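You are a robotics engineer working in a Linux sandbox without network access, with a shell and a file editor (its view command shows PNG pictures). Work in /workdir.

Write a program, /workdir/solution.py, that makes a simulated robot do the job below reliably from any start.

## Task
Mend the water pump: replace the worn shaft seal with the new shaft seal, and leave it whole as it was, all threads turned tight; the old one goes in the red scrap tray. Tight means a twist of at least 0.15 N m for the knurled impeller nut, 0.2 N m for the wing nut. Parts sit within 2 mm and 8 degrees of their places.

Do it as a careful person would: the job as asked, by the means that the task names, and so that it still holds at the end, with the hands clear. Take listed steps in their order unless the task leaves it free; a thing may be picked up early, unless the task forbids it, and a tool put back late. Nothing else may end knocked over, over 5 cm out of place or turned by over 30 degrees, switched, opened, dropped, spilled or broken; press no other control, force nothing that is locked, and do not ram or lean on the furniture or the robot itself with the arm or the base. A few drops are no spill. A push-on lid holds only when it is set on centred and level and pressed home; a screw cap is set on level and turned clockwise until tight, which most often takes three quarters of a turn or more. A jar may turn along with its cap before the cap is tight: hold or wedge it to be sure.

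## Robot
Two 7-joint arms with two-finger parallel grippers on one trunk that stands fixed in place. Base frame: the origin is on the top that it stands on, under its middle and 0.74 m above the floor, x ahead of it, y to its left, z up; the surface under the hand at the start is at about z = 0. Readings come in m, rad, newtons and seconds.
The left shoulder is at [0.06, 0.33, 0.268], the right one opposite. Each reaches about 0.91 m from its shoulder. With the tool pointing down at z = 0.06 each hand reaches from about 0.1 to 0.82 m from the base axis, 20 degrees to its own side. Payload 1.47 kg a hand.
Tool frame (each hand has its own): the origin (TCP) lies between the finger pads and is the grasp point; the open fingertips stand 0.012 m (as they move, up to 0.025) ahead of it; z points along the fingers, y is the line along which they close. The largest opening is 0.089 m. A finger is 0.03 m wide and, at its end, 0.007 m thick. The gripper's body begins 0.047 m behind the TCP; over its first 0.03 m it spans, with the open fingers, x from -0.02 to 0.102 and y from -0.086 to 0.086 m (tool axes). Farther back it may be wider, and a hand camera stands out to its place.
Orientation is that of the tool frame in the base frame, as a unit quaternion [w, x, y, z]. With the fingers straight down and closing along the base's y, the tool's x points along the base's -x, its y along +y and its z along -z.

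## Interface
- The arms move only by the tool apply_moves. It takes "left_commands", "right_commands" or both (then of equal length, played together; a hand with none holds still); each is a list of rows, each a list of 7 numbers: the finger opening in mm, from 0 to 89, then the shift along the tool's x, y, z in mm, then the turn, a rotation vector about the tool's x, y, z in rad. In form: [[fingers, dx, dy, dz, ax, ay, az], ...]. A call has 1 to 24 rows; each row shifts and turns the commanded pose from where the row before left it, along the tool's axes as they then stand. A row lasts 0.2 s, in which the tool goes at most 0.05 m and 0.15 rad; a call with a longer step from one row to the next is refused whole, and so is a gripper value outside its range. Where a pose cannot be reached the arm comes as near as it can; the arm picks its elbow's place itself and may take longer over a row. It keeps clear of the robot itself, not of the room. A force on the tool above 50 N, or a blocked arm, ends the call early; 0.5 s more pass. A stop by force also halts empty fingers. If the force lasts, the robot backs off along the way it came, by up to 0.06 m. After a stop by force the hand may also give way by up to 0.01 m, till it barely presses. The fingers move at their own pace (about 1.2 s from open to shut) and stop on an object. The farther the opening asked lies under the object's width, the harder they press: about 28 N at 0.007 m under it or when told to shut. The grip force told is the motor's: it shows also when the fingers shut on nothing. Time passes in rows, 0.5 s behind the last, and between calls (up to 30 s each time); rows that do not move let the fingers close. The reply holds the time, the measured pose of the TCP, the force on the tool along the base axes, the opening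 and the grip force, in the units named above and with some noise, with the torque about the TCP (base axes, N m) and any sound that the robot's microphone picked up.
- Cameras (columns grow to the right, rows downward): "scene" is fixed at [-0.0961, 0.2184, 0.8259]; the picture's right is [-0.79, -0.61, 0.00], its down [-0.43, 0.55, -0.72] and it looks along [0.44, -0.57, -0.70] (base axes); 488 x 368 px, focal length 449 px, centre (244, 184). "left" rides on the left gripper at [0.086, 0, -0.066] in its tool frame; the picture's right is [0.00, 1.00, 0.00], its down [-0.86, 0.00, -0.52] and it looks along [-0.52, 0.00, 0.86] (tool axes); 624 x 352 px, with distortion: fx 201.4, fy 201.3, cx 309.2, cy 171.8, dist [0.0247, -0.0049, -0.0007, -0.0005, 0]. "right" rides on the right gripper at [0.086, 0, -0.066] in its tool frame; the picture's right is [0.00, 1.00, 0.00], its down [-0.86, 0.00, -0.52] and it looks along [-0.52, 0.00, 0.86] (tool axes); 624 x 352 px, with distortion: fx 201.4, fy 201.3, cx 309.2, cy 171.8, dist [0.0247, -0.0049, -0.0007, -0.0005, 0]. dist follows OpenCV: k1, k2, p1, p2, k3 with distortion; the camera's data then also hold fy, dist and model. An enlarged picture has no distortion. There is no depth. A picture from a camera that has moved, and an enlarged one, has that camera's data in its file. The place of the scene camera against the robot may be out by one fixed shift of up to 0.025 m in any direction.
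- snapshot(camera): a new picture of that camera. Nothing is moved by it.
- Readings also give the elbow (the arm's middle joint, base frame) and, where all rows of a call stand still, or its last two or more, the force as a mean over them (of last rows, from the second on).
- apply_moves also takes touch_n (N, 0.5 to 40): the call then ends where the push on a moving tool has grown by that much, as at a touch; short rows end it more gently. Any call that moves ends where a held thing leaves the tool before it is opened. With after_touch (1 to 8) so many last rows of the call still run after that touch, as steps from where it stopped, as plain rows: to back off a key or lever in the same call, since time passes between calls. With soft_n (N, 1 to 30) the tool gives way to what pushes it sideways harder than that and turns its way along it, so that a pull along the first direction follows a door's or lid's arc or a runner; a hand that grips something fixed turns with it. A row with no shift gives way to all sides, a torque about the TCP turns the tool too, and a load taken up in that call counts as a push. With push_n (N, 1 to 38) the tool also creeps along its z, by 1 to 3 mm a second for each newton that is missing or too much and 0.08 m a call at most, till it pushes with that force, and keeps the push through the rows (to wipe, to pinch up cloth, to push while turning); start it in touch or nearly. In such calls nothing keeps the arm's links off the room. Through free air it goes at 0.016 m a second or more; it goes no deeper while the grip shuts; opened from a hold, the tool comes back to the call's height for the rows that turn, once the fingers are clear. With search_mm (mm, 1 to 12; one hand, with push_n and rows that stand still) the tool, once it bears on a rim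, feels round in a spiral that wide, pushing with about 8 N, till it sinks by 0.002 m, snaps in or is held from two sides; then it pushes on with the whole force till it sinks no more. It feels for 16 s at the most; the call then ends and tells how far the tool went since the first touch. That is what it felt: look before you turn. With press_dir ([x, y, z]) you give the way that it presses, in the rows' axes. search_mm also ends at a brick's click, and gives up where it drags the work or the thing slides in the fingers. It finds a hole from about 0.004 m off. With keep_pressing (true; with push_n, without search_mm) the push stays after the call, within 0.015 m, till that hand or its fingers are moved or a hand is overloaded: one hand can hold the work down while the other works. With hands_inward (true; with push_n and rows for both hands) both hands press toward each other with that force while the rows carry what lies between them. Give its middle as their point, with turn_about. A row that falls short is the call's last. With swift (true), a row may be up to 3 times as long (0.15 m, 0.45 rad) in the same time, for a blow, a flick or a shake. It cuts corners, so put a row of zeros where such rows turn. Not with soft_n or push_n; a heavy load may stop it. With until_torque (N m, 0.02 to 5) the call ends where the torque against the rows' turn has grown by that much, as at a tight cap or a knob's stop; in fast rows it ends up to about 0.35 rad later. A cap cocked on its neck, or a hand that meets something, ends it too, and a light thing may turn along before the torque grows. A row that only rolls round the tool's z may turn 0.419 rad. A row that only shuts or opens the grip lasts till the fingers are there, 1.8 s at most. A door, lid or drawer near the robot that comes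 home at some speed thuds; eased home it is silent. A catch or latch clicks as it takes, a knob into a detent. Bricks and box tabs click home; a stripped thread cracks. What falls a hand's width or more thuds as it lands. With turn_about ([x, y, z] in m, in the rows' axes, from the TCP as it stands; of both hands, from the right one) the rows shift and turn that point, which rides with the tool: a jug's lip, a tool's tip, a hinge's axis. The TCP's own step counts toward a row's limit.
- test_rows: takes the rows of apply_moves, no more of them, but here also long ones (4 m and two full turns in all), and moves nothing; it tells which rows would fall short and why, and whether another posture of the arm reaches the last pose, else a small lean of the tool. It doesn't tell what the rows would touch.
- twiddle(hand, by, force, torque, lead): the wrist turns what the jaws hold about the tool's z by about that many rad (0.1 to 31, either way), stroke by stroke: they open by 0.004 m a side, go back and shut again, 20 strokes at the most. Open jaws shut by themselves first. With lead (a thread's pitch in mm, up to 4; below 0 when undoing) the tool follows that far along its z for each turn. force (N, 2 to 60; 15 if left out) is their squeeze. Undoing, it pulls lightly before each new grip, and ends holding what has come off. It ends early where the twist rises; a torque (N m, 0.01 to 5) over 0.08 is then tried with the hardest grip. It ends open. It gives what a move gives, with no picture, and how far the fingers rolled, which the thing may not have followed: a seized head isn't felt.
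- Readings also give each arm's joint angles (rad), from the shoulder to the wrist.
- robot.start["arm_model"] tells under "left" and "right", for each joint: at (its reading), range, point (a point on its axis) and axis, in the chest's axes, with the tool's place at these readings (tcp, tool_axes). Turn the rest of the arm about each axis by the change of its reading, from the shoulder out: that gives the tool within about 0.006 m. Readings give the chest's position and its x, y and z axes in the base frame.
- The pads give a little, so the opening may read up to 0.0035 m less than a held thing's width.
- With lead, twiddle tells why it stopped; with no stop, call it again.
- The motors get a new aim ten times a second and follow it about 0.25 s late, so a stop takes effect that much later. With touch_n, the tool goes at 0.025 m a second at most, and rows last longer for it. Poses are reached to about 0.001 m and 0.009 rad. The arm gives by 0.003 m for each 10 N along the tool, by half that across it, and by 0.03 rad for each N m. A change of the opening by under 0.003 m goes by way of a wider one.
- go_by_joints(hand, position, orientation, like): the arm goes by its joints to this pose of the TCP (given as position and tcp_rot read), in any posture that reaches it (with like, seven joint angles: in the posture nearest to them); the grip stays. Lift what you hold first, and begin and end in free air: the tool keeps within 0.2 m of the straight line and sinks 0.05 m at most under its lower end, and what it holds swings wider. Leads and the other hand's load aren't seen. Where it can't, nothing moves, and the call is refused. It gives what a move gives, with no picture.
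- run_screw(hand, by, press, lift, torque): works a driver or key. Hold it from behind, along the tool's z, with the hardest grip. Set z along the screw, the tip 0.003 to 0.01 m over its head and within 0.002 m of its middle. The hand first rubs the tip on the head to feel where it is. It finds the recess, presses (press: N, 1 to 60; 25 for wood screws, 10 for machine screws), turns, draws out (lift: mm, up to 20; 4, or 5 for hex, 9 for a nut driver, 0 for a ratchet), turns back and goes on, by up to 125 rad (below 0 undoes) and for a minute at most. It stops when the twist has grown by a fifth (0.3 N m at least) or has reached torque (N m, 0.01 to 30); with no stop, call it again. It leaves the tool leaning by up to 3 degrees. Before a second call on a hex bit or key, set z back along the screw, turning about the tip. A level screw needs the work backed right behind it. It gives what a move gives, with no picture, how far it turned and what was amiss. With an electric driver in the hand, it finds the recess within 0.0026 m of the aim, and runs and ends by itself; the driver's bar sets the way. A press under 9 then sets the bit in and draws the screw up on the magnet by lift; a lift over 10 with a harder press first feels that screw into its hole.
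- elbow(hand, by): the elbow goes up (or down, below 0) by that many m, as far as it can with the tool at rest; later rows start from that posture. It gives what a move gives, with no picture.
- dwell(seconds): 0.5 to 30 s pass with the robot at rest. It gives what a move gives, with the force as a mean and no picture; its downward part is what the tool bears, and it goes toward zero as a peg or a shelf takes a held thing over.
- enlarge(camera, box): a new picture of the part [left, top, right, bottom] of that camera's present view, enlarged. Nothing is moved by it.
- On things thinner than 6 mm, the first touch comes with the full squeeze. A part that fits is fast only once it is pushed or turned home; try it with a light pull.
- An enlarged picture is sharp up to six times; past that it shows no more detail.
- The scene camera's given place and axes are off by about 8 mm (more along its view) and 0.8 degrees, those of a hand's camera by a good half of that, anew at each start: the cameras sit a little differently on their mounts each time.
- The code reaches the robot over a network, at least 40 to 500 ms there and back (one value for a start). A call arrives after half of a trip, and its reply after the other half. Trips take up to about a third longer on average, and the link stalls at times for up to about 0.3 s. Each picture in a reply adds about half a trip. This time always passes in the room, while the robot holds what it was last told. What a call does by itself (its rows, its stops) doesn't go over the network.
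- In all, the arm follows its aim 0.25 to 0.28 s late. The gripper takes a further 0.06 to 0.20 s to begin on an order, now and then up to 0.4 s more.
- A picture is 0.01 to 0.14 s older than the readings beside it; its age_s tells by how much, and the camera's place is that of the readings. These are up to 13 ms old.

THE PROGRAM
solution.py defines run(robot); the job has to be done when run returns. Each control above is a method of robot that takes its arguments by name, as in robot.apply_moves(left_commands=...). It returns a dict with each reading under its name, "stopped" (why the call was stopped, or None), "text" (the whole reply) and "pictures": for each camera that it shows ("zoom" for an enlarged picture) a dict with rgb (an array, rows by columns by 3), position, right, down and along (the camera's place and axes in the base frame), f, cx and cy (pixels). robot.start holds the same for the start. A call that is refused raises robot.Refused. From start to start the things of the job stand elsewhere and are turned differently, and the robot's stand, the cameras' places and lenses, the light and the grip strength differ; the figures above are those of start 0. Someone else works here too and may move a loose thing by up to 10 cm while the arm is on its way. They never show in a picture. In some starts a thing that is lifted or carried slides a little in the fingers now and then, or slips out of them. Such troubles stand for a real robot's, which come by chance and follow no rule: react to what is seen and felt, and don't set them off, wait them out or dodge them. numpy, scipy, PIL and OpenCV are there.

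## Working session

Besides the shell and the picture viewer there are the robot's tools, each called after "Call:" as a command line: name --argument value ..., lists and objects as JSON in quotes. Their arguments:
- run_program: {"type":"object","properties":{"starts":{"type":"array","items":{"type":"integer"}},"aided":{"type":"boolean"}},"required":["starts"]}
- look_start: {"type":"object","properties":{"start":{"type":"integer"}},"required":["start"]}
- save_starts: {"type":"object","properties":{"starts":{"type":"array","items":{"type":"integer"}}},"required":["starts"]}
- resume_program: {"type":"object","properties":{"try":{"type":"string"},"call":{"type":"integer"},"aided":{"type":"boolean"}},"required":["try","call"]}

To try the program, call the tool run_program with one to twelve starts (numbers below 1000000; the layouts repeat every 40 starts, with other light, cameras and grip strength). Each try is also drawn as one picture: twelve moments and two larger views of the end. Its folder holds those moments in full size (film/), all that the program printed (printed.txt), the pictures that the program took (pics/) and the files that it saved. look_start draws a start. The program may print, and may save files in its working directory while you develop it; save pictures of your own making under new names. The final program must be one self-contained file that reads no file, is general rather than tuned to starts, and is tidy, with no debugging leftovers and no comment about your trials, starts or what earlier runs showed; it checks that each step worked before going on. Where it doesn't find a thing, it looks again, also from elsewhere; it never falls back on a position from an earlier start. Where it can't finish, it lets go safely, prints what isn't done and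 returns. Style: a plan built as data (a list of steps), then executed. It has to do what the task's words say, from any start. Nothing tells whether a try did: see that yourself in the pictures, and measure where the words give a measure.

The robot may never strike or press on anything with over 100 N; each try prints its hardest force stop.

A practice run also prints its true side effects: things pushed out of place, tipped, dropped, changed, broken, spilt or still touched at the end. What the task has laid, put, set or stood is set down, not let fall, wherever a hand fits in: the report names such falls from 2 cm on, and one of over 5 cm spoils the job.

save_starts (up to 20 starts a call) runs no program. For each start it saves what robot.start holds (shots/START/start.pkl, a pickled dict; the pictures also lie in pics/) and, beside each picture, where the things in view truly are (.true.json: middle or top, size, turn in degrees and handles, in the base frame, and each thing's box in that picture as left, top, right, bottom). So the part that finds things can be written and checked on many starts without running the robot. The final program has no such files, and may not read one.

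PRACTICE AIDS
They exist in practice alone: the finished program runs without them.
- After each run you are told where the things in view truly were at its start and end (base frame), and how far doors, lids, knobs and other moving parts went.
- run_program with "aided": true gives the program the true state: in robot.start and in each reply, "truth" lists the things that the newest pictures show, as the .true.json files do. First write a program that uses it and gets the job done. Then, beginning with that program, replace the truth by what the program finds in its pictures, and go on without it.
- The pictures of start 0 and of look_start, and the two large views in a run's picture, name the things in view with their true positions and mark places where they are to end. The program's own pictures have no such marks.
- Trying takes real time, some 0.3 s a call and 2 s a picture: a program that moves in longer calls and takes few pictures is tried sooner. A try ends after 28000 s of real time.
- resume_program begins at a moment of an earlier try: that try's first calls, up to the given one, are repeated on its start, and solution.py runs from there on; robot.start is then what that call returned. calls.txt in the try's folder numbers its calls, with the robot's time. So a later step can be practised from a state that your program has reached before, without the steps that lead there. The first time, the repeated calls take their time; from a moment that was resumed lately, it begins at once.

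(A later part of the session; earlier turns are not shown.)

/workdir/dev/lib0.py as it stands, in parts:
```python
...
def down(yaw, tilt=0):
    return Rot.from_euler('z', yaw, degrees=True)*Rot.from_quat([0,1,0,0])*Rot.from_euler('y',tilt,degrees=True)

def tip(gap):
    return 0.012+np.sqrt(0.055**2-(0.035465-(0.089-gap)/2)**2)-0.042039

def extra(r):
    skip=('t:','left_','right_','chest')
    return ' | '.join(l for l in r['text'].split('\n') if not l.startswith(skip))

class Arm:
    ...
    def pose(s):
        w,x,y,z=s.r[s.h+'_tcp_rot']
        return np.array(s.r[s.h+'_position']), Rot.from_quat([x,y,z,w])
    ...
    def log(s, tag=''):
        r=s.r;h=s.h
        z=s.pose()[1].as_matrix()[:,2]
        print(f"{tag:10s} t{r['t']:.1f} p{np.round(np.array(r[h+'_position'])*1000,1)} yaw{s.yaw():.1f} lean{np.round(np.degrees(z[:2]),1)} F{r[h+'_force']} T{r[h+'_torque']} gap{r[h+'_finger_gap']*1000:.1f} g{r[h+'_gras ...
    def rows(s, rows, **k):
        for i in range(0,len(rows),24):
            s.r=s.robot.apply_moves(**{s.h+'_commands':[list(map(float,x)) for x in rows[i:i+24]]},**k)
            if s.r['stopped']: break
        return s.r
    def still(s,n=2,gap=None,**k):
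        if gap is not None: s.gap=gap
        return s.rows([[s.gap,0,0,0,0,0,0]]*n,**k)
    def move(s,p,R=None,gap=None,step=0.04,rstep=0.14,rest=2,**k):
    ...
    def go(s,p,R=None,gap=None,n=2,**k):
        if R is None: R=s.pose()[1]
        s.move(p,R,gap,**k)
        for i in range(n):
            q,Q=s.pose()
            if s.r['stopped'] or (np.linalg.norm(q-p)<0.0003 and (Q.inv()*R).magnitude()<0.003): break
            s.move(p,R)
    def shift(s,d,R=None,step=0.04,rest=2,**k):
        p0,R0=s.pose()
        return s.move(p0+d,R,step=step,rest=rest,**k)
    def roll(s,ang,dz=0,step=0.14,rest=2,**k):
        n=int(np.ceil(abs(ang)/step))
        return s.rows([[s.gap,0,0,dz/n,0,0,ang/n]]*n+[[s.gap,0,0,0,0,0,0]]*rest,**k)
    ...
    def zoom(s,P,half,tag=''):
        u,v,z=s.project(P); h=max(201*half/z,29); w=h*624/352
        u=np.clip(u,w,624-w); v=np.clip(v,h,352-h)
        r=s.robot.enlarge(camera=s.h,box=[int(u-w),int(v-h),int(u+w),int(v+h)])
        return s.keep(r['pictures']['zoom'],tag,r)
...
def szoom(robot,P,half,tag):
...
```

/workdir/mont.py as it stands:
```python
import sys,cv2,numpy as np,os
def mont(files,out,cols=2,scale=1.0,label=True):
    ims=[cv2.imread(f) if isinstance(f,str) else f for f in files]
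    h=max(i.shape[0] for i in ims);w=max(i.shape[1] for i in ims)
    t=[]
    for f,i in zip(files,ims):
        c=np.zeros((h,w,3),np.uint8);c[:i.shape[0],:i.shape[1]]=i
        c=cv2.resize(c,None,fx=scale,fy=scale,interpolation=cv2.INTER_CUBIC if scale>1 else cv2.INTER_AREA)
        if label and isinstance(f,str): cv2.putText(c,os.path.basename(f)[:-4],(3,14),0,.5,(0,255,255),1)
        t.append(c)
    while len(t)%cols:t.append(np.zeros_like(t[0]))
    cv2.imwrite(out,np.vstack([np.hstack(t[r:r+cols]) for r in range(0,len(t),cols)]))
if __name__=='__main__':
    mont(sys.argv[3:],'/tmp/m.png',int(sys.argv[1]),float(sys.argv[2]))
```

Call:
run_program --starts '[1]' --aided true

```text
start 1: the program ran to its end; ended at 62 s after 41 calls; force stops 0; side effects: none; picture: runs/005_start1/film.png
truly, at the start (base frame, m): new shaft seal middle [0.303, -0.021, 0.006], turned -75.0 degrees; pump cover middle [0.203, -0.07, 0.116], turned -90.0 degrees; wing nut middle [0.203, -0.008, 0.12], turned -90.0 degrees; wing nut middle [0.203, -0.132, 0.12], turned -90.0 degrees; red scrap tray top [0.253, -0.206, 0.004], turned -2.0 degrees; leaflet middle [0.449, -0.033, 0.133], turned -95.0 degrees; scrap tray middle [0.253, -0.206, 0.016], turned -2.0 degrees; creased slot liner middle [0.287, -0.492, 0.039], turned -90.0 degrees; creased slot liner middle [0.241, -0.492, 0.039], turned -90.0 degrees; seal card middle [0.163, -0.24, 0.002], turned -90.0 degrees; creased slot liner middle [0.195, -0.492, 0.039], turned -90.0 degrees; water pump body middle [0.208, -0.07, 0.06], turned -90.0 degrees; creased slot liner middle [0.287, -0.548, 0.039], turned -90.0 degrees; creased slot liner middle [0.241, -0.548, 0.039], turned -90.0 degrees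; creased slot liner middle [0.149, -0.492, 0.039], turned -90.0 degrees; liner rack middle [0.218, -0.52, 0.015], turned -90.0 degrees
truly, at the end (base frame, m): new shaft seal middle [0.303, -0.021, 0.006], turned -75.0 degrees; brass impeller middle [0.203, -0.07, 0.096], turned -90.0 degrees; pump cover middle [0.203, -0.07, 0.116], turned -90.0 degrees; knurled impeller nut middle [0.203, -0.07, 0.11], turned -90.0 degrees; wing nut middle [0.203, -0.008, 0.12], turned -90.0 degrees; wing nut middle [0.203, -0.132, 0.12], turned -90.0 degrees; red scrap tray top [0.253, -0.206, 0.004], turned -2.0 degrees; water pump body middle [0.208, -0.07, 0.06], turned -90.0 degrees; scrap tray middle [0.253, -0.206, 0.016], turned -2.0 degrees; leaflet middle [0.449, -0.033, 0.133], turned -95.0 degrees; seal card middle [0.163, -0.24, 0.002], turned -90.0 degrees; three-eared end shield middle [0.297, 0.385, 0.014], turned -90.0 degrees; creased slot liner middle [0.287, -0.492, 0.039], turned -90.0 degrees; creased slot liner middle [0.241, -0.492, 0.039], turned -90.0 degrees; creased slot liner middle [0.195, -0.492, 0.039], turned -90.0 degrees; creased slot liner middle [0.149, -0.492, 0.039], turned -90.0 degrees
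] gap88.6 g0.0 right joints allow a turn about the tool's z of: [4.712, -3.665]
 corr      t34.9 p[ 204.7 -140.1  199.9] yaw-90.2 lean[-0.4  0.1] F[-1.0, 0.8, 0.0] T[0.0, -0.07, 0.03] gap88.6 g0.0 right joints allow a turn about the tool's z of: [4.712, -3.665]
move       t37.6 p[202.6 -68.5 189.8] yaw-45.1 lean[-0.2 -0.2] F[-0.4, 0.3, -0.3] T[-0.01, 0.0, 0.0] gap88.6 g0.0 right joints allow a turn about the tool's z of: [5.236, -2.793]
 corr      t39.0 p[203.2 -70.5 191. ] yaw-45.0 lean[0.4 0.1] F[-0.6, 0.0, -0.5] T[0.02, 0.0, 0.0] gap88.6 g0.0 right joints allow a turn about the tool's z of: [5.411, -2.793]
 corr      t40.4 p[202.6 -70.8 189.9] yaw-45.0 lean[-0.2 -0.2] F[0.6, -0.3, 0.2] T[-0.01, 0.0, 0.04] gap88.6 g0.1 right joints allow a turn about the tool's z of: [5.411, -2.793]
 corr      t41.7 p[202.9 -69.5 189.5] yaw-45.0 lean[-0.2 -0.2] F[0.2, -0.4, -0.2] T[-0.04, 0.0, 0.01] gap88.6 g0.1 right joints allow a turn about the tool's z of: [5.411, -2.793]
move       t45.8 p[203.5 -70.1 189.1] yaw45.0 lean[0.5 0.3] F[-0.4, -0.5, -0.9] T[0.01, 0.01, -0.01] gap88.6 g0.0 right joints allow a turn about the tool's z of: [6.283, -1.222]
 corr      t47.1 p[202.6 -70.4 190. ] yaw45.0 lean[-0.2  0.2] F[0.7, 0.4, 0.2] T[0.01, 0.0, 0.0] gap88.6 g0.0 right joints allow a turn about the tool's z of: [6.283, -1.222]
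 corr      t48.5 p[203.5 -70.  189.7] yaw45.0 lean[-0.1 -0.4] F[-0.2, 1.0, 1.2] T[-0.01, 0.03, 0.02] gap88.6 g0.2 right joints allow a turn about the tool's z of: [6.283, -1.222]
 corr      t49.9 p[203.5 -70.1 189.7] yaw45.0 lean[-0.2  0.2] F[-0.8, 0.6, -1.1] T[-0.02, 0.0, -0.02] gap88.6 g0.0 right joints allow a turn about the tool's z of: [6.283, -1.222]
nut        t55.4 p[288.5  -8.6 181.1] yaw0.2 lean[0. 0.] F[0.4, -0.5, 0.0] T[0.02, 0.02, 0.0] gap88.6 g0.0 right joints allow a turn about the tool's z of: [5.236, -1.745]
nut        t60.5 p[ 288.5 -132.3  179.9] yaw0.3 lean[ 0.  -0.1] F[-0.3, -0.3, 0.4] T[0.03, 0.0, 0.01] gap88.6 g0.0 right joints allow a turn about the tool's z of: [6.283, -1.571]
dict_keys(['stopped', 'text', 't', 'left_position', 'left_tcp_rot', 'left_force', 'left_mean force', 'left_torque', 'left_finger_gap', 'left_grasp_force', 'left_joint angles', 'left_elbow', 'right_position', 'right_tcp_rot', 'right_force', 'right_mean force', 'right_torque', 'right_finger_gap', 'right_grasp_force', 'right_joint angles', 'right_elbow', "right joints allow a turn about the tool's z of", 'chest position', 'chest axes', 'truth', 'pictures'])
```

```bash
cd /workdir; cut -c1-75 runs/005_start1/printed.txt | head -20; python3 mont.py 3 1 runs/005_start1/r0*.png runs/005_start1/s_nut.png
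```

```text
move       t5.1 p[290.  -73.  300.6] yaw0.0 lean[ 0.1 -0.1] F[-0.3, -0.4, 0
 corr      t6.5 p[288.7 -69.3 300.3] yaw0.0 lean[ 0.1 -0.1] F[0.7, 0.3, 0.1
 corr      t7.8 p[288.6 -69.1 300.2] yaw0.0 lean[-0.1  0.3] F[0.2, -0.3, 0.
 corr      t9.2 p[289.  -69.9 300.4] yaw0.0 lean[ 0.1 -0.1] F[-1.3, -0.6, 0
move       t11.4 p[268.9 -69.  197.2] yaw0.1 lean[-0.2 -0. ] F[0.2, 0.7, -0
 corr      t12.8 p[273.8 -70.9 200.5] yaw0.1 lean[-0.2  0.1] F[0.2, -0.1, 0
 corr      t14.2 p[273.9 -69.3 200.8] yaw-0.2 lean[ 0.1 -0.1] F[-0.6, -0.6,
 corr      t15.5 p[273.3 -70.3 200.5] yaw-0.2 lean[ 0.1 -0.1] F[0.8, 0.0, 0
move       t19.5 p[204.2   0.6 201.6] yaw90.4 lean[0.1 0.1] F[-0.2, 0.5, 0.
 corr      t20.8 p[202.3  -0.9 199.3] yaw89.8 lean[0.1 0.1] F[-0.8, 0.3, 0.
 corr      t22.2 p[203.3   0.3 200.4] yaw89.8 lean[-0.5  0. ] F[-0.5, -0.5,
 corr      t23.7 p[2.030e+02 1.000e-01 1.993e+02] yaw89.9 lean[0.1 0.1] F[0
move       t30.8 p[ 203.5 -140.9  199. ] yaw-89.7 lean[ 0.2 -0.2] F[-0.2, -
 corr      t32.1 p[ 202.9 -139.   199.9] yaw-89.7 lean[ 0.2 -0.2] F[0.2, 0.
 corr      t33.5 p[ 201.9 -140.   200.2] yaw-90.2 lean[0.2 0.3] F[-0.1, -0.
 corr      t34.9 p[ 204.7 -140.1  199.9] yaw-90.2 lean[-0.4  0.1] F[-1.0, 0
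move       t37.6 p[202.6 -68.5 189.8] yaw-45.1 lean[-0.2 -0.2] F[-0.4, 0.3,
 corr      t39.0 p[203.2 -70.5 191. ] yaw-45.0 lean[0.4 0.1] F[-0.6, 0.0, -
 corr      t40.4 p[202.6 -70.8 189.9] yaw-45.0 lean[-0.2 -0.2] F[0.6, -0.3,
 corr      t41.7 p[202.9 -69.5 189.5] yaw-45.0 lean[-0.2 -0.2] F[0.2, -0.4,
```

View /tmp/m.png

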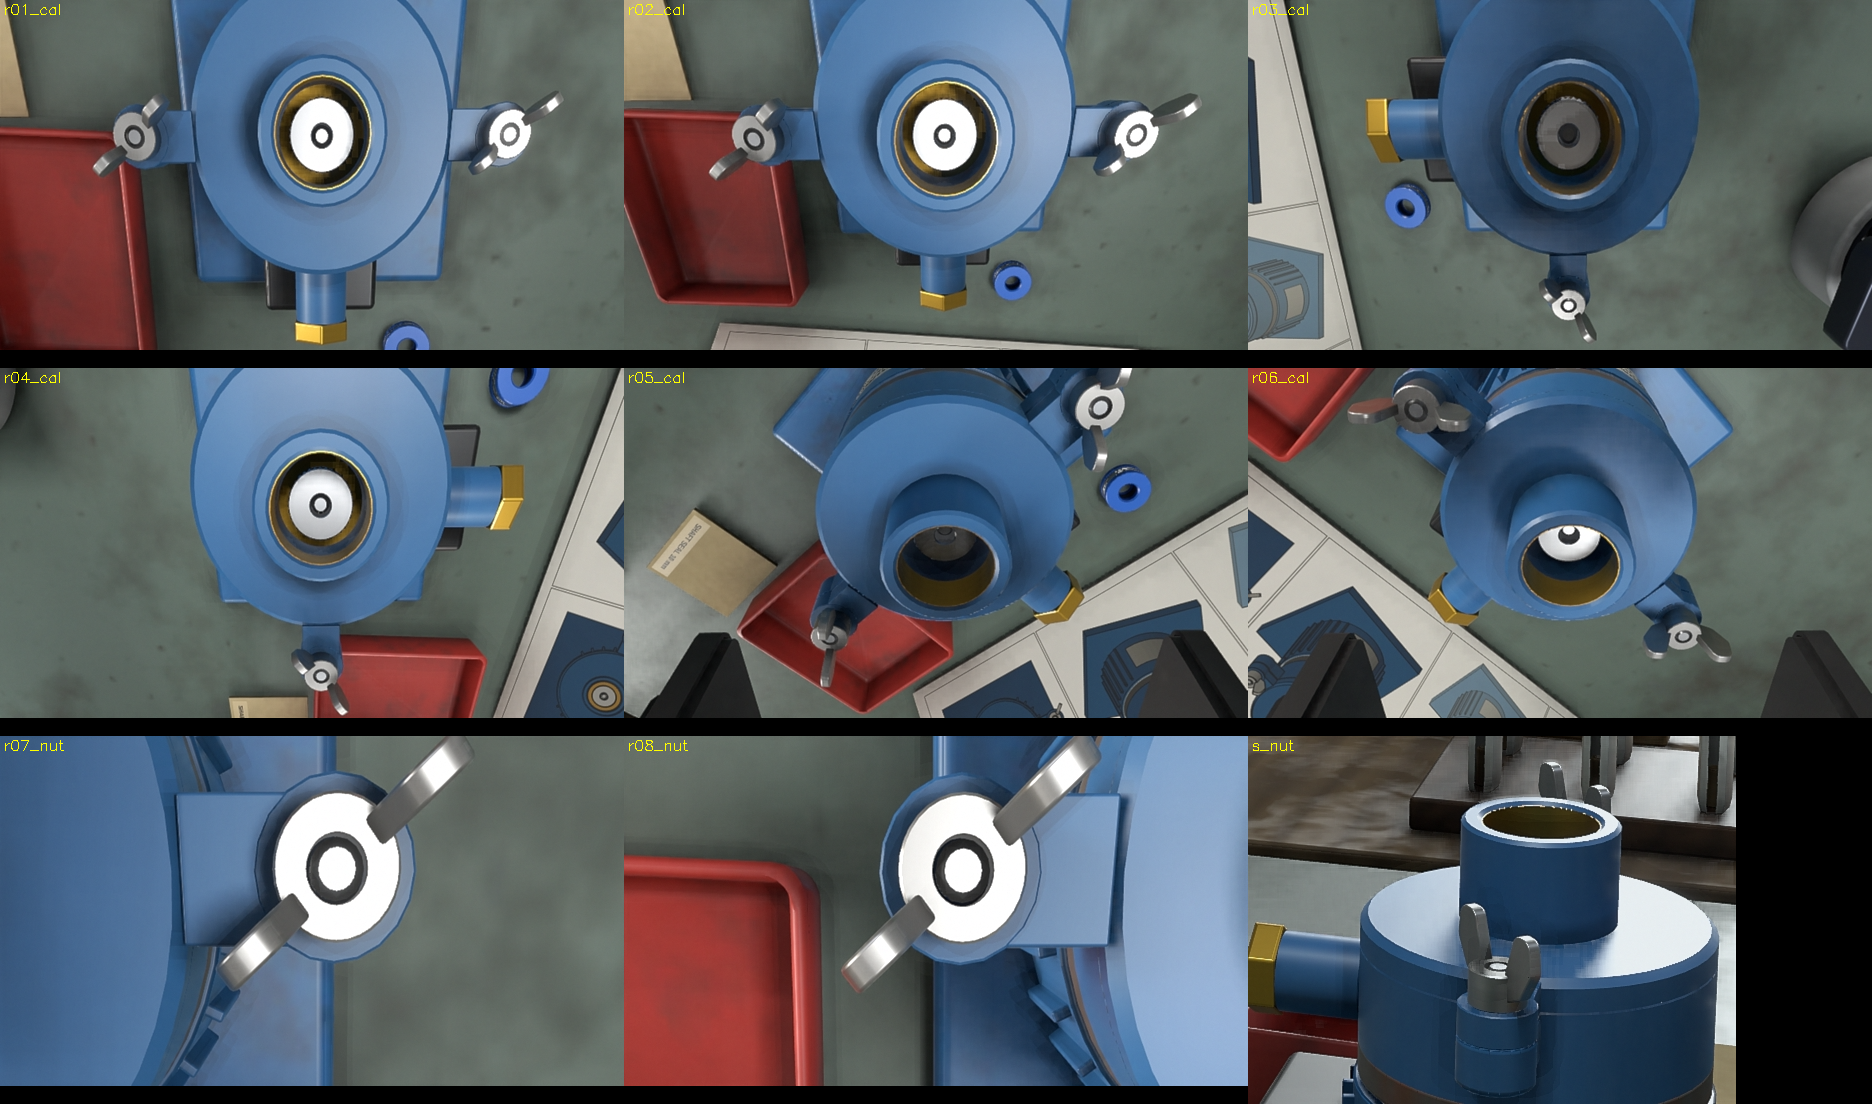

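```bash
cd /workdir; sed -i 's/print(f"{tag:10s} t{r\[.t.\]:.1f} p{np.round(np.array(r\[h+._position.\])\*1000,1)}/print(f"{tag:8s} t{r["t"]:.1f} p{np.round(np.array(r[h+"_position"])*1000,1).tolist()}/' dev/lib0.py
sed -i "s/skip=('t:','left_','right_','chest')/skip=('t:','left_','right_','chest','right joints','left joints')/" dev/lib0.py
sed -i "s/F{r\[h+'_force'\]}/F{r.get(h+'_mean force',r[h+'_force'])}/" dev/lib0.py
cat >> dev/lib0.py <<'E'
def tr(r,*names):
    for t in r.get('truth',[]):
        if any(n in t['name'] for n in names): print('    TRUE',t['name'],t.get('centre'),t['yaw'],t.get('tilt'),t.get('foot_top_z'),t['size'])
E
cat > dev/e2.py <<'E'
START=1
def run(robot):
    L=Arm(robot,'left'); A=Arm(robot,'right')
    L.move([0.36,0.25,0.36],down(0))
    A.r=L.r
    P=np.array([0.203,-0.07,0])
    A.move([0.25,0.08,0.25],down(-49),gap=0)
    A.go([0.25,0.08,0.035],down(-49),gap=0); A.log('above')
    A.shift([0,0,-0.02],step=0.001,touch_n=3,rest=0); A.log('touch')
    A.still(3); A.log('still')
    A.shift([0,0,0.2])
    N=P+[0,0.062,0]
    A.move(N+[0,0,0.18],down(-49),gap=25)
    A.go(N+[0,0,0.1455],down(-49)); A.log('at nut')
    A.still(1,gap=0); A.still(3); A.log('grip')
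    szoom(robot,N+[0,0,0.125],0.03,'grip')
    A.zoom(N+[0,0,0.125],0.025,'grip')
    for i in range(3):
        A.r=robot.twiddle(hand='right',by=-6.28,force=20,lead=-1.0); A.log('twid')
        r=szoom(robot,N+[0,0,0.125],0.03,'tw%d'%i); tr(r,'wing')
        A.zoom(N+[0,0,0.125],0.025,'tw')
    print(A.r.keys())
E
cat dev/lib0.py dev/e2.py > solution.py
```

```text
(no output)
```

Call:
run_program --starts '[1]' --aided true

```text
start 1: the program ran to its end; ended at 175 s after 25 calls; force stops 0; side effects: none; picture: runs/006_start1/film.png
truly, at the start (base frame, m): new shaft seal middle [0.303, -0.021, 0.006], turned -75.0 degrees; pump cover middle [0.203, -0.07, 0.116], turned -90.0 degrees; wing nut middle [0.203, -0.008, 0.12], turned -90.0 degrees; wing nut middle [0.203, -0.132, 0.12], turned -90.0 degrees; red scrap tray top [0.253, -0.206, 0.004], turned -2.0 degrees; leaflet middle [0.449, -0.033, 0.133], turned -95.0 degrees; scrap tray middle [0.253, -0.206, 0.016], turned -2.0 degrees; creased slot liner middle [0.287, -0.492, 0.039], turned -90.0 degrees; creased slot liner middle [0.241, -0.492, 0.039], turned -90.0 degrees; seal card middle [0.163, -0.24, 0.002], turned -90.0 degrees; creased slot liner middle [0.195, -0.492, 0.039], turned -90.0 degrees; water pump body middle [0.208, -0.07, 0.06], turned -90.0 degrees; creased slot liner middle [0.287, -0.548, 0.039], turned -90.0 degrees; creased slot liner middle [0.241, -0.548, 0.039], turned -90.0 degrees; creased slot liner middle [0.149, -0.492, 0.039], turned -90.0 degrees; liner rack middle [0.218, -0.52, 0.015], turned -90.0 degrees
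truly, at the end (base frame, m): new shaft seal middle [0.303, -0.021, 0.006], turned -75.0 degrees; pump cover middle [0.203, -0.07, 0.116], turned -90.0 degrees; wing nut middle [0.203, -0.008, 0.121], turned 90.0 degrees; wing nut middle [0.203, -0.132, 0.12], turned -90.0 degrees; water pump body middle [0.208, -0.07, 0.06], turned -90.0 degrees; scrap tray middle [0.253, -0.206, 0.016], turned -2.0 degrees; leaflet middle [0.449, -0.033, 0.133], turned -95.0 degrees; seal card middle [0.163, -0.24, 0.002], turned -90.0 degrees; three-eared end shield middle [0.297, 0.385, 0.014], turned -90.0 degrees
above    t10.9 p[250.0, 79.7, 34.5] yaw-48.7 lean[ 0.1 -0. ] F[-0.13, -0.05, -0.14] T[-0.02, 0.01, -0.02] gap0.1 g22.8 
touch    t13.7 p[249.3, 79.8, 24.4] yaw-48.7 lean[ 0.1 -0. ] F[1.0, 0.2, 1.1] T[0.04, 0.01, 0.0] gap0.1 g22.6 stopped in row 10 (right hand): the force on the tool changed by as much as was asked; the commanded pose now lies on the row's line, as far along as the tool got
still    t15.0 p[249.3, 80.0, 24.4] yaw-48.5 lean[ 0.1 -0. ] F[-0.1, -0.33, 0.23] T[0.0, 0.08, -0.02] gap0.1 g23.3 
at nut   t23.0 p[203.5, -8.0, 145.0] yaw-49.0 lean[ 0.1 -0.4] F[0.11, 0.1, 0.24] T[-0.01, 0.01, -0.06] gap24.9 g0.0 
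grip     t25.9 p[203.1, -8.1, 145.9] yaw-49.0 lean[ 0.1 -0.4] F[-1.7, -1.32, 0.01] T[-0.02, 0.02, -0.02] gap3.0 g25.4 
twid     t72.3 p[202.6, -7.9, 146.4] yaw-27.5 lean[ 0.7 -0.1] F[0.0, 0.15, -0.06] T[0.0, 0.0, 0.03] gap32.8 g0.1 fingers rolled: -2.758 | strokes: 5 | stopped: it turns too hard, or the strokes slip, at about 0.46 N m
    TRUE wing nut [0.203, -0.008, 0.12] -68.0 0 [0.11, 0.13] [0.027, 0.024, 0.02]
    TRUE wing nut [0.203, -0.132, 0.12] -90.0 0 [0.11, 0.13] [0.027, 0.024, 0.02]
twid     t136.8 p[202.6, -7.7, 146.4] yaw-50.2 lean[0.  0.1] F[-0.07, 0.04, 0.15] T[0.02, -0.03, 0.03] gap32.8 g0.1 fingers rolled: -5.812 | strokes: 7
    TRUE wing nut [0.203, -0.008, 0.121] 90.0 0 [0.111, 0.131] [0.027, 0.024, 0.02]
    TRUE wing nut [0.203, -0.132, 0.12] -90.0 0 [0.11, 0.13] [0.027, 0.024, 0.02]
twid     t174.2 p[203.1, -8.5, 146.4] yaw-50.2 lean[0.1 0.6] F[0.14, 0.06, 0.02] T[0.01, 0.01, 0.0] gap12.8 g0.1 fingers rolled: -6.283 | strokes: 4
    TRUE wing nut [0.203, -0.008, 0.121] 90.0 0 [0.111, 0.131] [0.027, 0.024, 0.02]
    TRUE wing nut [0.203, -0.132, 0.12] -90.0 0 [0.11, 0.13] [0.027, 0.024, 0.02]
dict_keys(['stopped', 'text', 't', 'left_position', 'left_tcp_rot', 'left_force', 'left_mean force', 'left_torque', 'left_finger_gap', 'left_grasp_force', 'left_joint angles', 'left_elbow', 'right_position', 'right_tcp_rot', 'right_force', 'right_mean force', 'right_torque', 'right_finger_gap', 'right_grasp_force', 'right_joint angles', 'right_elbow', 'chest position', 'chest axes', 'fingers rolled', 'strokes', 'truth', 'pictures'])
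```

```bash
cd /workdir; cat runs/006_start1/calls.txt | tr '\n' ';'; python3 mont.py 3 0.8 runs/006_start1/s_grip.png runs/006_start1/r01*.png runs/006_start1/r02*.png
```

```text
1 2.6 s apply_moves;2 5.7 s apply_moves;3 8.1 s apply_moves;4 9.4 s apply_moves;5 10.9 s apply_moves;6 13.7 s apply_moves;7 15.0 s apply_moves;8 17.2 s apply_moves;9 18.9 s apply_moves;10 20.3 s apply_moves;11 21.6 s apply_moves;12 23.0 s apply_moves;13 24.6 s apply_moves;14 25.9 s apply_moves;15 26.2 s enlarge;16 26.6 s enlarge;17 72.3 s twiddle;18 72.5 s enlarge;19 72.9 s enlarge;20 136.8 s twiddle;21 137.1 s enlarge;22 137.5 s enlarge;23 174.2 s twiddle;24 174.5 s enlarge;25 174.8 s enlarge;
```

View /tmp/m.png

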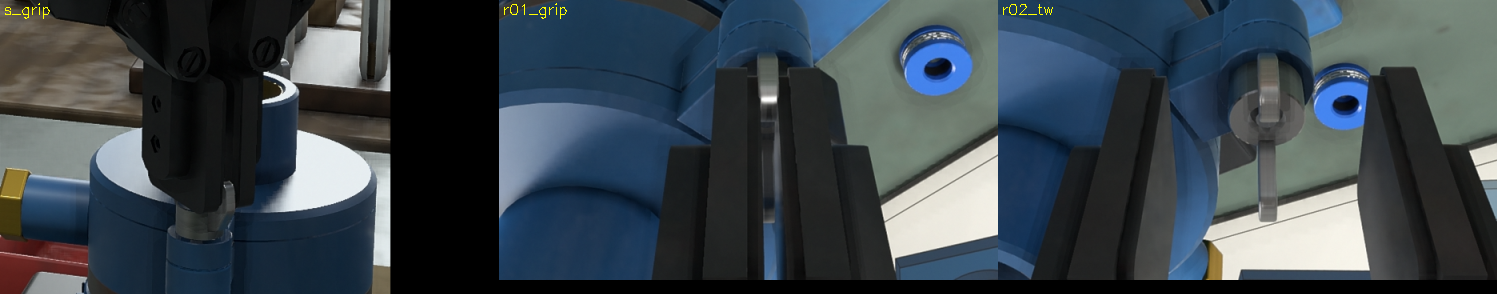

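```bash
cd /workdir
cat > dev/e3.py <<'E'
START=1
def run(robot):
    A=Arm(robot,'right'); A.gap=0
    P=np.array([0.203,-0.07,0])
    N=P+[0,0.062,0]
    z=0.1455
    for i in range(14):
        A.still(1,gap=44)
        A.roll(np.pi,step=0.4,rest=0)
        A.move(N+[0,0,z],down(-229)); 
        A.still(1,gap=0); A.still(3); A.log('grip')
        if i==0:
            for k in range(6):
                A.roll(-np.pi/6,step=0.1,rest=0); A.log('  part')
        else:
            A.roll(-np.pi,step=0.3,rest=3); A.log('turned')
        A.rows([[0,0,0,-2,0,0,0]]+[[0,0,0,0,0,0,0]]*4); A.log(' pull')
        f=A.r['right_mean force'][2]
        r=robot.snapshot(camera='right'); tr(r,'wing')
        if f>-2: break
        A.rows([[0,0,0,2,0,0,0]])
        z+=0.0005
    A.shift([0,0,0.02]); A.log('up')
    szoom(robot,N+[0,0,0.125],0.03,'grip')
    A.zoom(A.pose()[0]+[0,0,-0.02],0.025,'grip')
E
cat dev/lib0.py dev/e3.py > solution.py
```

```text
(no output)
```

Call:
resume_program --try "runs/006_start1" --call 14 --aided true

```text
start 1: the program ran to its end; ended at 51 s after 16 calls; force stops 0; side effects: none; picture: runs/007_start1/film.png
truly, at the start (base frame, m): new shaft seal middle [0.303, -0.021, 0.006], turned -75.0 degrees; pump cover middle [0.203, -0.07, 0.116], turned -90.0 degrees; wing nut middle [0.203, -0.008, 0.12], turned -90.0 degrees; wing nut middle [0.203, -0.132, 0.12], turned -90.0 degrees; red scrap tray top [0.253, -0.206, 0.004], turned -2.0 degrees; leaflet middle [0.449, -0.033, 0.133], turned -95.0 degrees; scrap tray middle [0.253, -0.206, 0.016], turned -2.0 degrees; creased slot liner middle [0.287, -0.492, 0.039], turned -90.0 degrees; creased slot liner middle [0.241, -0.492, 0.039], turned -90.0 degrees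; seal card middle [0.163, -0.24, 0.002], turned -90.0 degrees; creased slot liner middle [0.195, -0.492, 0.039], turned -90.0 degrees; water pump body middle [0.208, -0.07, 0.06], turned -90.0 degrees; creased slot liner middle [0.287, -0.548, 0.039], turned -90.0 degrees; creased slot liner middle [0.241, -0.548, 0.039], turned -90.0 degrees; creased slot liner middle [0.149, -0.492, 0.039], turned -90.0 degrees; liner rack middle [0.218, -0.52, 0.015], turned -90.0 degrees
truly, at the end (base frame, m): new shaft seal middle [0.303, -0.021, 0.006], turned -75.0 degrees; pump cover middle [0.203, -0.07, 0.116], turned -90.0 degrees; knurled impeller nut middle [0.203, -0.07, 0.11], turned -90.0 degrees; wing nut middle [0.203, -0.008, 0.121], turned 91.0 degrees; wing nut middle [0.203, -0.132, 0.12], turned -90.0 degrees; water pump body middle [0.207, -0.07, 0.06], turned -90.0 degrees; leaflet middle [0.449, -0.033, 0.133], turned -95.0 degrees; scrap tray middle [0.253, -0.206, 0.016], turned -2.0 degrees; seal card middle [0.163, -0.24, 0.002], turned -90.0 degrees; three-eared end shield middle [0.297, 0.385, 0.014], turned -90.0 degrees
grip     t34.3 p[202.6, -7.5, 145.6] yaw130.9 lean[0.  0.1] F[-0.26, -0.22, 0.15] T[0.02, 0.03, 0.0] gap3.0 g25.3 
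  part   t36.3 p[202.5, -7.8, 145.7] yaw161.0 lean[-0.2  0.2] F[-3.5, 1.1, 0.1] T[0.0, -0.04, -0.03] gap3.0 g25.3 
  part   t38.3 p[202.5, -8.0, 145.8] yaw-169.2 lean[-0.2  0.1] F[-1.1, -1.8, 2.2] T[0.01, 0.02, -0.01] gap3.0 g25.3 
  part   t40.3 p[202.6, -8.4, 145.7] yaw-138.8 lean[-0.   0.1] F[-3.4, -2.8, 3.7] T[0.07, -0.09, -0.06] gap3.0 g25.7 
  part   t42.3 p[202.9, -8.6, 145.8] yaw-108.6 lean[-0.1  0.2] F[-3.3, -2.0, 2.7] T[0.0, 0.05, -0.02] gap3.0 g25.7 
  part   t44.3 p[203.1, -8.7, 145.9] yaw-79.0 lean[0.1 0.2] F[0.4, -3.6, 3.4] T[-0.12, 0.07, -0.05] gap3.0 g24.9 
  part   t46.3 p[203.4, -8.4, 145.9] yaw-48.9 lean[-0.2  0.2] F[-0.4, 0.2, 0.6] T[0.01, 0.03, -0.03] gap3.0 g25.0 
 pull    t48.1 p[203.5, -8.4, 145.9] yaw-48.9 lean[-0.2  0.1] F[-2.68, 0.04, -1.78] T[0.0, 0.05, -0.01] gap3.0 g25.4 
    TRUE wing nut [0.203, -0.008, 0.121] 91.0 0 [0.111, 0.131] [0.027, 0.024, 0.02]
    TRUE wing nut [0.203, -0.132, 0.12] -90.0 0 [0.11, 0.13] [0.027, 0.024, 0.02]
up       t50.2 p[204.8, -8.3, 175.2] yaw-49.0 lean[0.1 0.5] F[1.33, -2.79, -12.83] T[0.0, 0.0, 0.05] gap0.0 g22.1 stopped in row 3 (right hand): the held thing left the tool; the commanded pose is now the measured one
```

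```bash
cd /workdir; cat $(ls -d runs/* | tail -1)/printed.txt | grep -v "0.203, -0.132"
```

```text
grip     t34.3 p[202.6, -7.5, 145.6] yaw130.9 lean[0.  0.1] F[-0.26, -0.22, 0.15] T[0.02, 0.03, 0.0] gap3.0 g25.3 
  part   t36.3 p[202.5, -7.8, 145.7] yaw161.0 lean[-0.2  0.2] F[-3.5, 1.1, 0.1] T[0.0, -0.04, -0.03] gap3.0 g25.3 
  part   t38.3 p[202.5, -8.0, 145.8] yaw-169.2 lean[-0.2  0.1] F[-1.1, -1.8, 2.2] T[0.01, 0.02, -0.01] gap3.0 g25.3 
  part   t40.3 p[202.6, -8.4, 145.7] yaw-138.8 lean[-0.   0.1] F[-3.4, -2.8, 3.7] T[0.07, -0.09, -0.06] gap3.0 g25.7 
  part   t42.3 p[202.9, -8.6, 145.8] yaw-108.6 lean[-0.1  0.2] F[-3.3, -2.0, 2.7] T[0.0, 0.05, -0.02] gap3.0 g25.7 
  part   t44.3 p[203.1, -8.7, 145.9] yaw-79.0 lean[0.1 0.2] F[0.4, -3.6, 3.4] T[-0.12, 0.07, -0.05] gap3.0 g24.9 
  part   t46.3 p[203.4, -8.4, 145.9] yaw-48.9 lean[-0.2  0.2] F[-0.4, 0.2, 0.6] T[0.01, 0.03, -0.03] gap3.0 g25.0 
 pull    t48.1 p[203.5, -8.4, 145.9] yaw-48.9 lean[-0.2  0.1] F[-2.68, 0.04, -1.78] T[0.0, 0.05, -0.01] gap3.0 g25.4 
    TRUE wing nut [0.203, -0.008, 0.121] 91.0 0 [0.111, 0.131] [0.027, 0.024, 0.02]
up       t50.2 p[204.8, -8.3, 175.2] yaw-49.0 lean[0.1 0.5] F[1.33, -2.79, -12.83] T[0.0, 0.0, 0.05] gap0.0 g22.1 stopped in row 3 (right hand): the held thing left the tool; the commanded pose is now the measured one
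```

```bash
cd /workdir; cat > dev/e3.py <<'E'
START=1
import time
def run(robot):
    A=Arm(robot,'right'); A.gap=0
    P=np.array([0.203,-0.07,0])
    N=P+[0,0.062,0]
    z=0.1455
    t0=time.time()
    for i in range(14):
        A.still(1,gap=44)
        A.roll(np.pi,step=0.4,rest=2)
        A.move(N+[0,0,z],down(-229)); 
        A.still(1,gap=0); A.still(3); A.log('grip')
        z0=A.pose()[0][2]
        A.roll(-np.pi,dz=-1,step=0.3,rest=4); A.log('turned')
        z1=A.pose()[0][2]
        A.rows([[0,0,0,-2.5,0,0,0]]+[[0,0,0,0,0,0,0]]*4); A.log(' pull')
        f=A.r['right_mean force'][2]
        if i%2: r=robot.snapshot(camera='right'); tr(r,'wing')
        if f>-2 and A.pose()[0][2]>z1+0.0015: break
        A.rows([[0,0,0,2.5,0,0,0]])
        z+=z1-z0
        print(time.time()-t0)
    A.shift([0,0,0.02],step=0.002,touch_n=6); A.log('up')
    r=szoom(robot,N+[0,0,0.125],0.03,'grip');tr(r,'wing','body')
    A.zoom(A.pose()[0]+[0,0,-0.02],0.025,'grip')
E
cat dev/lib0.py dev/e3.py > solution.py
```

```text
(no output)
```

Call:
resume_program --try "runs/006_start1" --call 14 --aided true

```text
start 1: the program ran to its end; ended at 219 s after 104 calls; force stops 0; side effects: pm wing0 is still touched; picture: runs/008_start1/film.png
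truly, at the start (base frame, m): new shaft seal middle [0.303, -0.021, 0.006], turned -75.0 degrees; pump cover middle [0.203, -0.07, 0.116], turned -90.0 degrees; wing nut middle [0.203, -0.008, 0.12], turned -90.0 degrees; wing nut middle [0.203, -0.132, 0.12], turned -90.0 degrees; red scrap tray top [0.253, -0.206, 0.004], turned -2.0 degrees; leaflet middle [0.449, -0.033, 0.133], turned -95.0 degrees; scrap tray middle [0.253, -0.206, 0.016], turned -2.0 degrees; creased slot liner middle [0.287, -0.492, 0.039], turned -90.0 degrees; creased slot liner middle [0.241, -0.492, 0.039], turned -90.0 degrees; seal card middle [0.163, -0.24, 0.002], turned -90.0 degrees; creased slot liner middle [0.195, -0.492, 0.039], turned -90.0 degrees; water pump body middle [0.208, -0.07, 0.06], turned -90.0 degrees; creased slot liner middle [0.287, -0.548, 0.039], turned -90.0 degrees; creased slot liner middle [0.241, -0.548, 0.039], turned -90.0 degrees; creased slot liner middle [0.149, -0.492, 0.039], turned -90.0 degrees; liner rack middle [0.218, -0.52, 0.015], turned -90.0 degrees
truly, at the end (base frame, m): new shaft seal middle [0.303, -0.021, 0.006], turned -75.0 degrees; pump cover middle [0.203, -0.07, 0.116], turned -90.0 degrees; knurled impeller nut middle [0.203, -0.07, 0.11], turned -90.0 degrees; wing nut middle [0.202, -0.007, 0.148], turned -89.0 degrees; wing nut middle [0.203, -0.132, 0.12], turned -90.0 degrees; red scrap tray top [0.253, -0.206, 0.004], turned -2.0 degrees; water pump body middle [0.207, -0.07, 0.06], turned -90.0 degrees; leaflet middle [0.449, -0.033, 0.133], turned -95.0 degrees; scrap tray middle [0.253, -0.206, 0.016], turned -2.0 degrees; seal card middle [0.163, -0.24, 0.002], turned -90.0 degrees; fuse cover middle [0.188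, 0.325, 0.015], turned -90.0 degrees; three-eared end shield middle [0.297, 0.385, 0.014], turned -90.0 degrees; small wound stator middle [0.183, 0.415, 0.019], turned -90.0 degrees
, -0.05] gap3.4 g25.7 
 pull    t151.6 p[203.3, -8.0, 149.3] yaw-49.0 lean[-0.1 -0.3] F[2.45, -0.3, -8.52] T[0.06, -0.02, 0.01] gap3.4 g25.4 
    TRUE wing nut [0.203, -0.008, 0.124] -89.0 0 [0.114, 0.134] [0.027, 0.024, 0.02]
    TRUE wing nut [0.203, -0.132, 0.12] -90.0 0 [0.11, 0.13] [0.027, 0.024, 0.02]
252.61829495429993
grip     t162.7 p[202.7, -7.9, 150.8] yaw130.9 lean[0.3 0.1] F[0.7, 0.79, 0.01] T[0.01, 0.0, -0.02] gap3.4 g24.9 
turned   t166.4 p[203.1, -8.2, 151.3] yaw-48.9 lean[0. 0.] F[2.25, -1.72, 0.37] T[0.04, 0.01, 0.0] gap3.4 g25.3 
 pull    t168.2 p[203.1, -8.2, 151.3] yaw-48.9 lean[0. 0.] F[4.3, 1.42, -6.04] T[0.14, -0.06, 0.01] gap3.4 g25.9 
274.3734097480774
grip     t177.8 p[203.0, -7.9, 150.0] yaw131.0 lean[-0.  -0.4] F[-1.95, -1.68, 0.17] T[-0.05, 0.02, -0.01] gap3.2 g25.3 
turned   t181.6 p[203.2, -8.1, 150.8] yaw-49.0 lean[0. 0.] F[0.36, 0.82, -2.75] T[0.0, -0.03, -0.03] gap3.2 g24.7 
 pull    t183.3 p[203.2, -8.1, 150.8] yaw-49.0 lean[0. 0.] F[1.32, 2.67, -7.29] T[0.05, -0.06, 0.0] gap3.2 g25.3 
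    TRUE wing nut [0.203, -0.008, 0.125] -89.0 0 [0.115, 0.135] [0.027, 0.024, 0.02]
    TRUE wing nut [0.203, -0.132, 0.12] -90.0 0 [0.11, 0.13] [0.027, 0.024, 0.02]
293.49342465400696
grip     t193.4 p[203.1, -8.2, 151.5] yaw131.0 lean[-0.3 -0. ] F[-0.29, 0.15, 0.04] T[-0.01, 0.03, -0.06] gap3.1 g25.7 
turned   t197.2 p[202.7, -7.5, 152.1] yaw-48.7 lean[0.2 0.1] F[2.85, 1.08, -0.29] T[0.0, -0.07, -0.04] gap3.1 g26.0 
 pull    t199.0 p[202.6, -7.6, 152.2] yaw-48.7 lean[0.3 0.1] F[3.94, 7.04, -8.33] T[0.08, -0.11, -0.01] gap3.1 g25.2 
310.75298166275024
grip     t208.7 p[202.5, -7.5, 151.7] yaw131.1 lean[-0.1  0. ] F[0.98, 0.83, 0.29] T[0.01, -0.02, 0.01] gap3.0 g24.7 
turned   t212.4 p[202.8, -8.2, 153.6] yaw-48.7 lean[ 0.3 -0.2] F[4.55, -1.13, -1.11] T[-0.02, -0.15, 0.02] gap3.0 g25.4 
 pull    t214.2 p[200.6, -7.4, 155.4] yaw-48.9 lean[ 0.1 -0.2] F[3.11, -1.46, -0.38] T[0.01, -0.02, -0.03] gap3.0 g25.4 
    TRUE wing nut [0.2, -0.007, 0.129] -89.0 0 [0.119, 0.139] [0.027, 0.024, 0.02]
    TRUE wing nut [0.203, -0.132, 0.12] -90.0 0 [0.11, 0.13] [0.027, 0.024, 0.02]
up       t217.8 p[202.3, -7.8, 174.6] yaw-49.0 lean[-0.1 -0.2] F[-0.04, 0.15, -0.17] T[-0.01, -0.01, -0.02] gap3.0 g25.1 
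    TRUE wing nut [0.202, -0.007, 0.148] -89.0 0 [0.138, 0.158] [0.027, 0.024, 0.02]
    TRUE wing nut [0.203, -0.132, 0.12] -90.0 0 [0.11, 0.13] [0.027, 0.024, 0.02]
    TRUE water pump body [0.207, -0.07, 0.06] -90.0 0 [0.0, 0.119] [0.143, 0.139, 0.119]
```

```bash
cd /workdir; cat $(ls -d runs/* | tail -1)/printed.txt | grep -v "0.203, -0.132" | head -30
```

```text
grip     t34.5 p[202.6, -7.5, 145.6] yaw131.0 lean[-0.   0.3] F[-0.18, 0.15, 0.12] T[0.03, 0.04, -0.02] gap3.2 g25.4 
turned   t38.3 p[203.5, -8.4, 146.0] yaw-48.6 lean[0. 0.] F[-2.84, -1.22, 0.54] T[0.01, 0.1, 0.06] gap3.2 g25.0 
 pull    t40.1 p[203.4, -8.4, 146.0] yaw-48.8 lean[0.  0.1] F[0.52, 3.49, -6.92] T[0.07, 0.02, 0.01] gap3.2 g24.9 
29.663899183273315
grip     t50.1 p[203.2, -8.0, 146.2] yaw131.2 lean[ 0. -0.] F[-1.32, -1.31, 0.14] T[-0.03, 0.04, -0.04] gap3.1 g24.8 
turned   t54.0 p[202.8, -7.4, 146.7] yaw-48.8 lean[-0.1 -0.3] F[-3.32, -1.44, 0.7] T[-0.01, 0.04, 0.0] gap3.1 g25.1 
 pull    t55.8 p[202.8, -7.5, 146.7] yaw-48.8 lean[-0.2 -0.1] F[-2.8, 4.52, -7.34] T[0.09, 0.03, 0.0] gap3.1 g25.3 
    TRUE wing nut [0.203, -0.008, 0.121] -89.0 0 [0.111, 0.131] [0.027, 0.024, 0.02]
63.986573457717896
grip     t66.4 p[203.2, -8.2, 146.2] yaw131.0 lean[0.  0.1] F[2.04, 1.62, 0.01] T[0.06, -0.06, -0.01] gap3.0 g25.5 
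turned   t70.2 p[202.8, -7.7, 146.7] yaw-49.0 lean[-0.2  0.1] F[-2.6, 2.13, 0.3] T[0.04, 0.07, 0.01] gap3.0 g25.3 
 pull    t71.9 p[202.7, -7.7, 146.7] yaw-48.8 lean[0.  0.1] F[-1.87, 4.66, -4.76] T[0.2, 0.18, -0.01] gap3.0 g25.5 
95.82286381721497
grip     t82.2 p[203.4, -8.4, 147.1] yaw131.1 lean[-0.1  0. ] F[-2.59, -1.85, 0.6] T[0.01, 0.02, -0.01] gap3.4 g25.0 
turned   t85.9 p[202.6, -7.4, 147.6] yaw-49.0 lean[-0.  -0.1] F[1.13, -1.63, -2.4] T[-0.05, 0.0, 0.0] gap3.4 g25.6 
 pull    t87.7 p[202.6, -7.4, 147.6] yaw-49.0 lean[-0.  -0.1] F[2.6, -0.43, -7.17] T[-0.01, -0.02, -0.04] gap3.4 g25.0 
    TRUE wing nut [0.203, -0.008, 0.122] -89.0 0 [0.112, 0.132] [0.027, 0.024, 0.02]
133.5635666847229
grip     t98.0 p[203.2, -8.1, 146.0] yaw130.9 lean[0.  0.1] F[-0.01, 0.53, 0.19] T[-0.03, -0.02, -0.04] gap3.3 g25.5 
turned   t101.8 p[202.7, -7.7, 146.9] yaw-48.7 lean[-0.   0.3] F[-0.1, 3.66, -0.31] T[0.02, -0.01, -0.04] gap3.3 g25.4 
 pull    t103.5 p[202.7, -7.8, 146.9] yaw-48.7 lean[-0.   0.3] F[1.84, 7.13, -6.79] T[0.13, -0.02, -0.03] gap3.3 g25.0 
165.77262163162231
grip     t113.8 p[202.9, -7.5, 148.1] yaw131.2 lean[-0.1 -0.2] F[-1.12, -1.12, 0.08] T[-0.03, 0.02, -0.01] gap3.1 g25.4 
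turned   t117.5 p[203.0, -7.8, 148.6] yaw-49.0 lean[0.2 0.1] F[1.23, -2.26, -1.66] T[-0.06, 0.02, -0.04] gap3.1 g25.3 
 pull    t119.3 p[202.9, -7.8, 148.6] yaw-49.2 lean[0.3 0. ] F[2.39, -0.89, -6.57] T[-0.07, -0.07, -0.01] gap3.1 g25.3 
    TRUE wing nut [0.203, -0.008, 0.123] -89.0 0 [0.113, 0.133] [0.027, 0.024, 0.02]
194.3594229221344
grip     t129.9 p[202.7, -7.9, 149.4] yaw131.0 lean[-0.2  0.4] F[0.09, -0.05, 0.02] T[0.0, 0.02, 0.03] gap3.5 g25.9 
turned   t133.7 p[203.1, -8.4, 150.0] yaw-49.0 lean[0. 0.] F[-1.38, -2.6, -0.35] T[-0.14, -0.07, 0.01] gap3.5 g25.4 
 pull    t135.5 p[203.1, -8.4, 150.0] yaw-49.2 lean[-0.1  0. ] F[-1.46, -1.71, -6.54] T[-0.14, -0.01, -0.04] gap3.5 g24.9 
```

```bash
cd /workdir
cat > dev/e4.py <<'E'
import time
def run(robot):
    t0=time.time(); print('T0',t0)
    A=Arm(robot,'right')
    rl=robot.start
    L=Arm(robot,'left'); L.move([0.36,0.25,0.36],down(0)); A.r=L.r
    cp,cR=A.pose(); cR=down(0)
    def mv(p,R,step=0.045,rest=0):
        nonlocal cp,cR
        dv=(cR.inv()*R).as_rotvec(); d=np.array(p)-cp
        n=int(max(np.ceil(np.linalg.norm(d)/step),np.ceil(np.linalg.norm(dv)/0.14),1))
        rows=[];Rc=cR
        for i in range(n):
            rows.append([A.gap,*(Rc.inv().apply(d/n)*1000),*(dv/n)])
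            Rc=Rc*Rot.from_rotvec(dv/n)
        A.rows(rows+[[A.gap,0,0,0,0,0,0]]*rest)
        cp=np.array(p,float);cR=R
        show('mv')
    def show(t):
        p,R=A.pose()
        print(t,A.r['t'],np.round(cp*1000),'err',np.round((p-cp)*1000,1),np.round(np.degrees((R*cR.inv()).as_rotvec()),1),np.round(A.r['right_joint angles'],2),extra(A.r))
    for p,y in [((0.3,-0.1,0.3),0),((0.28,-0.1,0.2),0),((0.28,-0.1,0.19),0),((0.28,-0.1,0.18),0),((0.281,-0.1,0.18),0),((0.282,-0.1,0.18),0),((0.2,0.1,0.18),-49),((0.2,0.1,0.08),-49),((0.2,0.1,0.18),-49),((0.25,-0.38,0.2),-49),((0.25,-0.38,0.2),-140),((0.28,-0.1,0.2),0)]:
        mv(p,down(y))
        A.r=robot.dwell(seconds=0.5); show('   ')
    print('T1',time.time(),time.time()-t0)
E
cat dev/lib0.py dev/e4.py > solution.py
```

```text
(no output)
```

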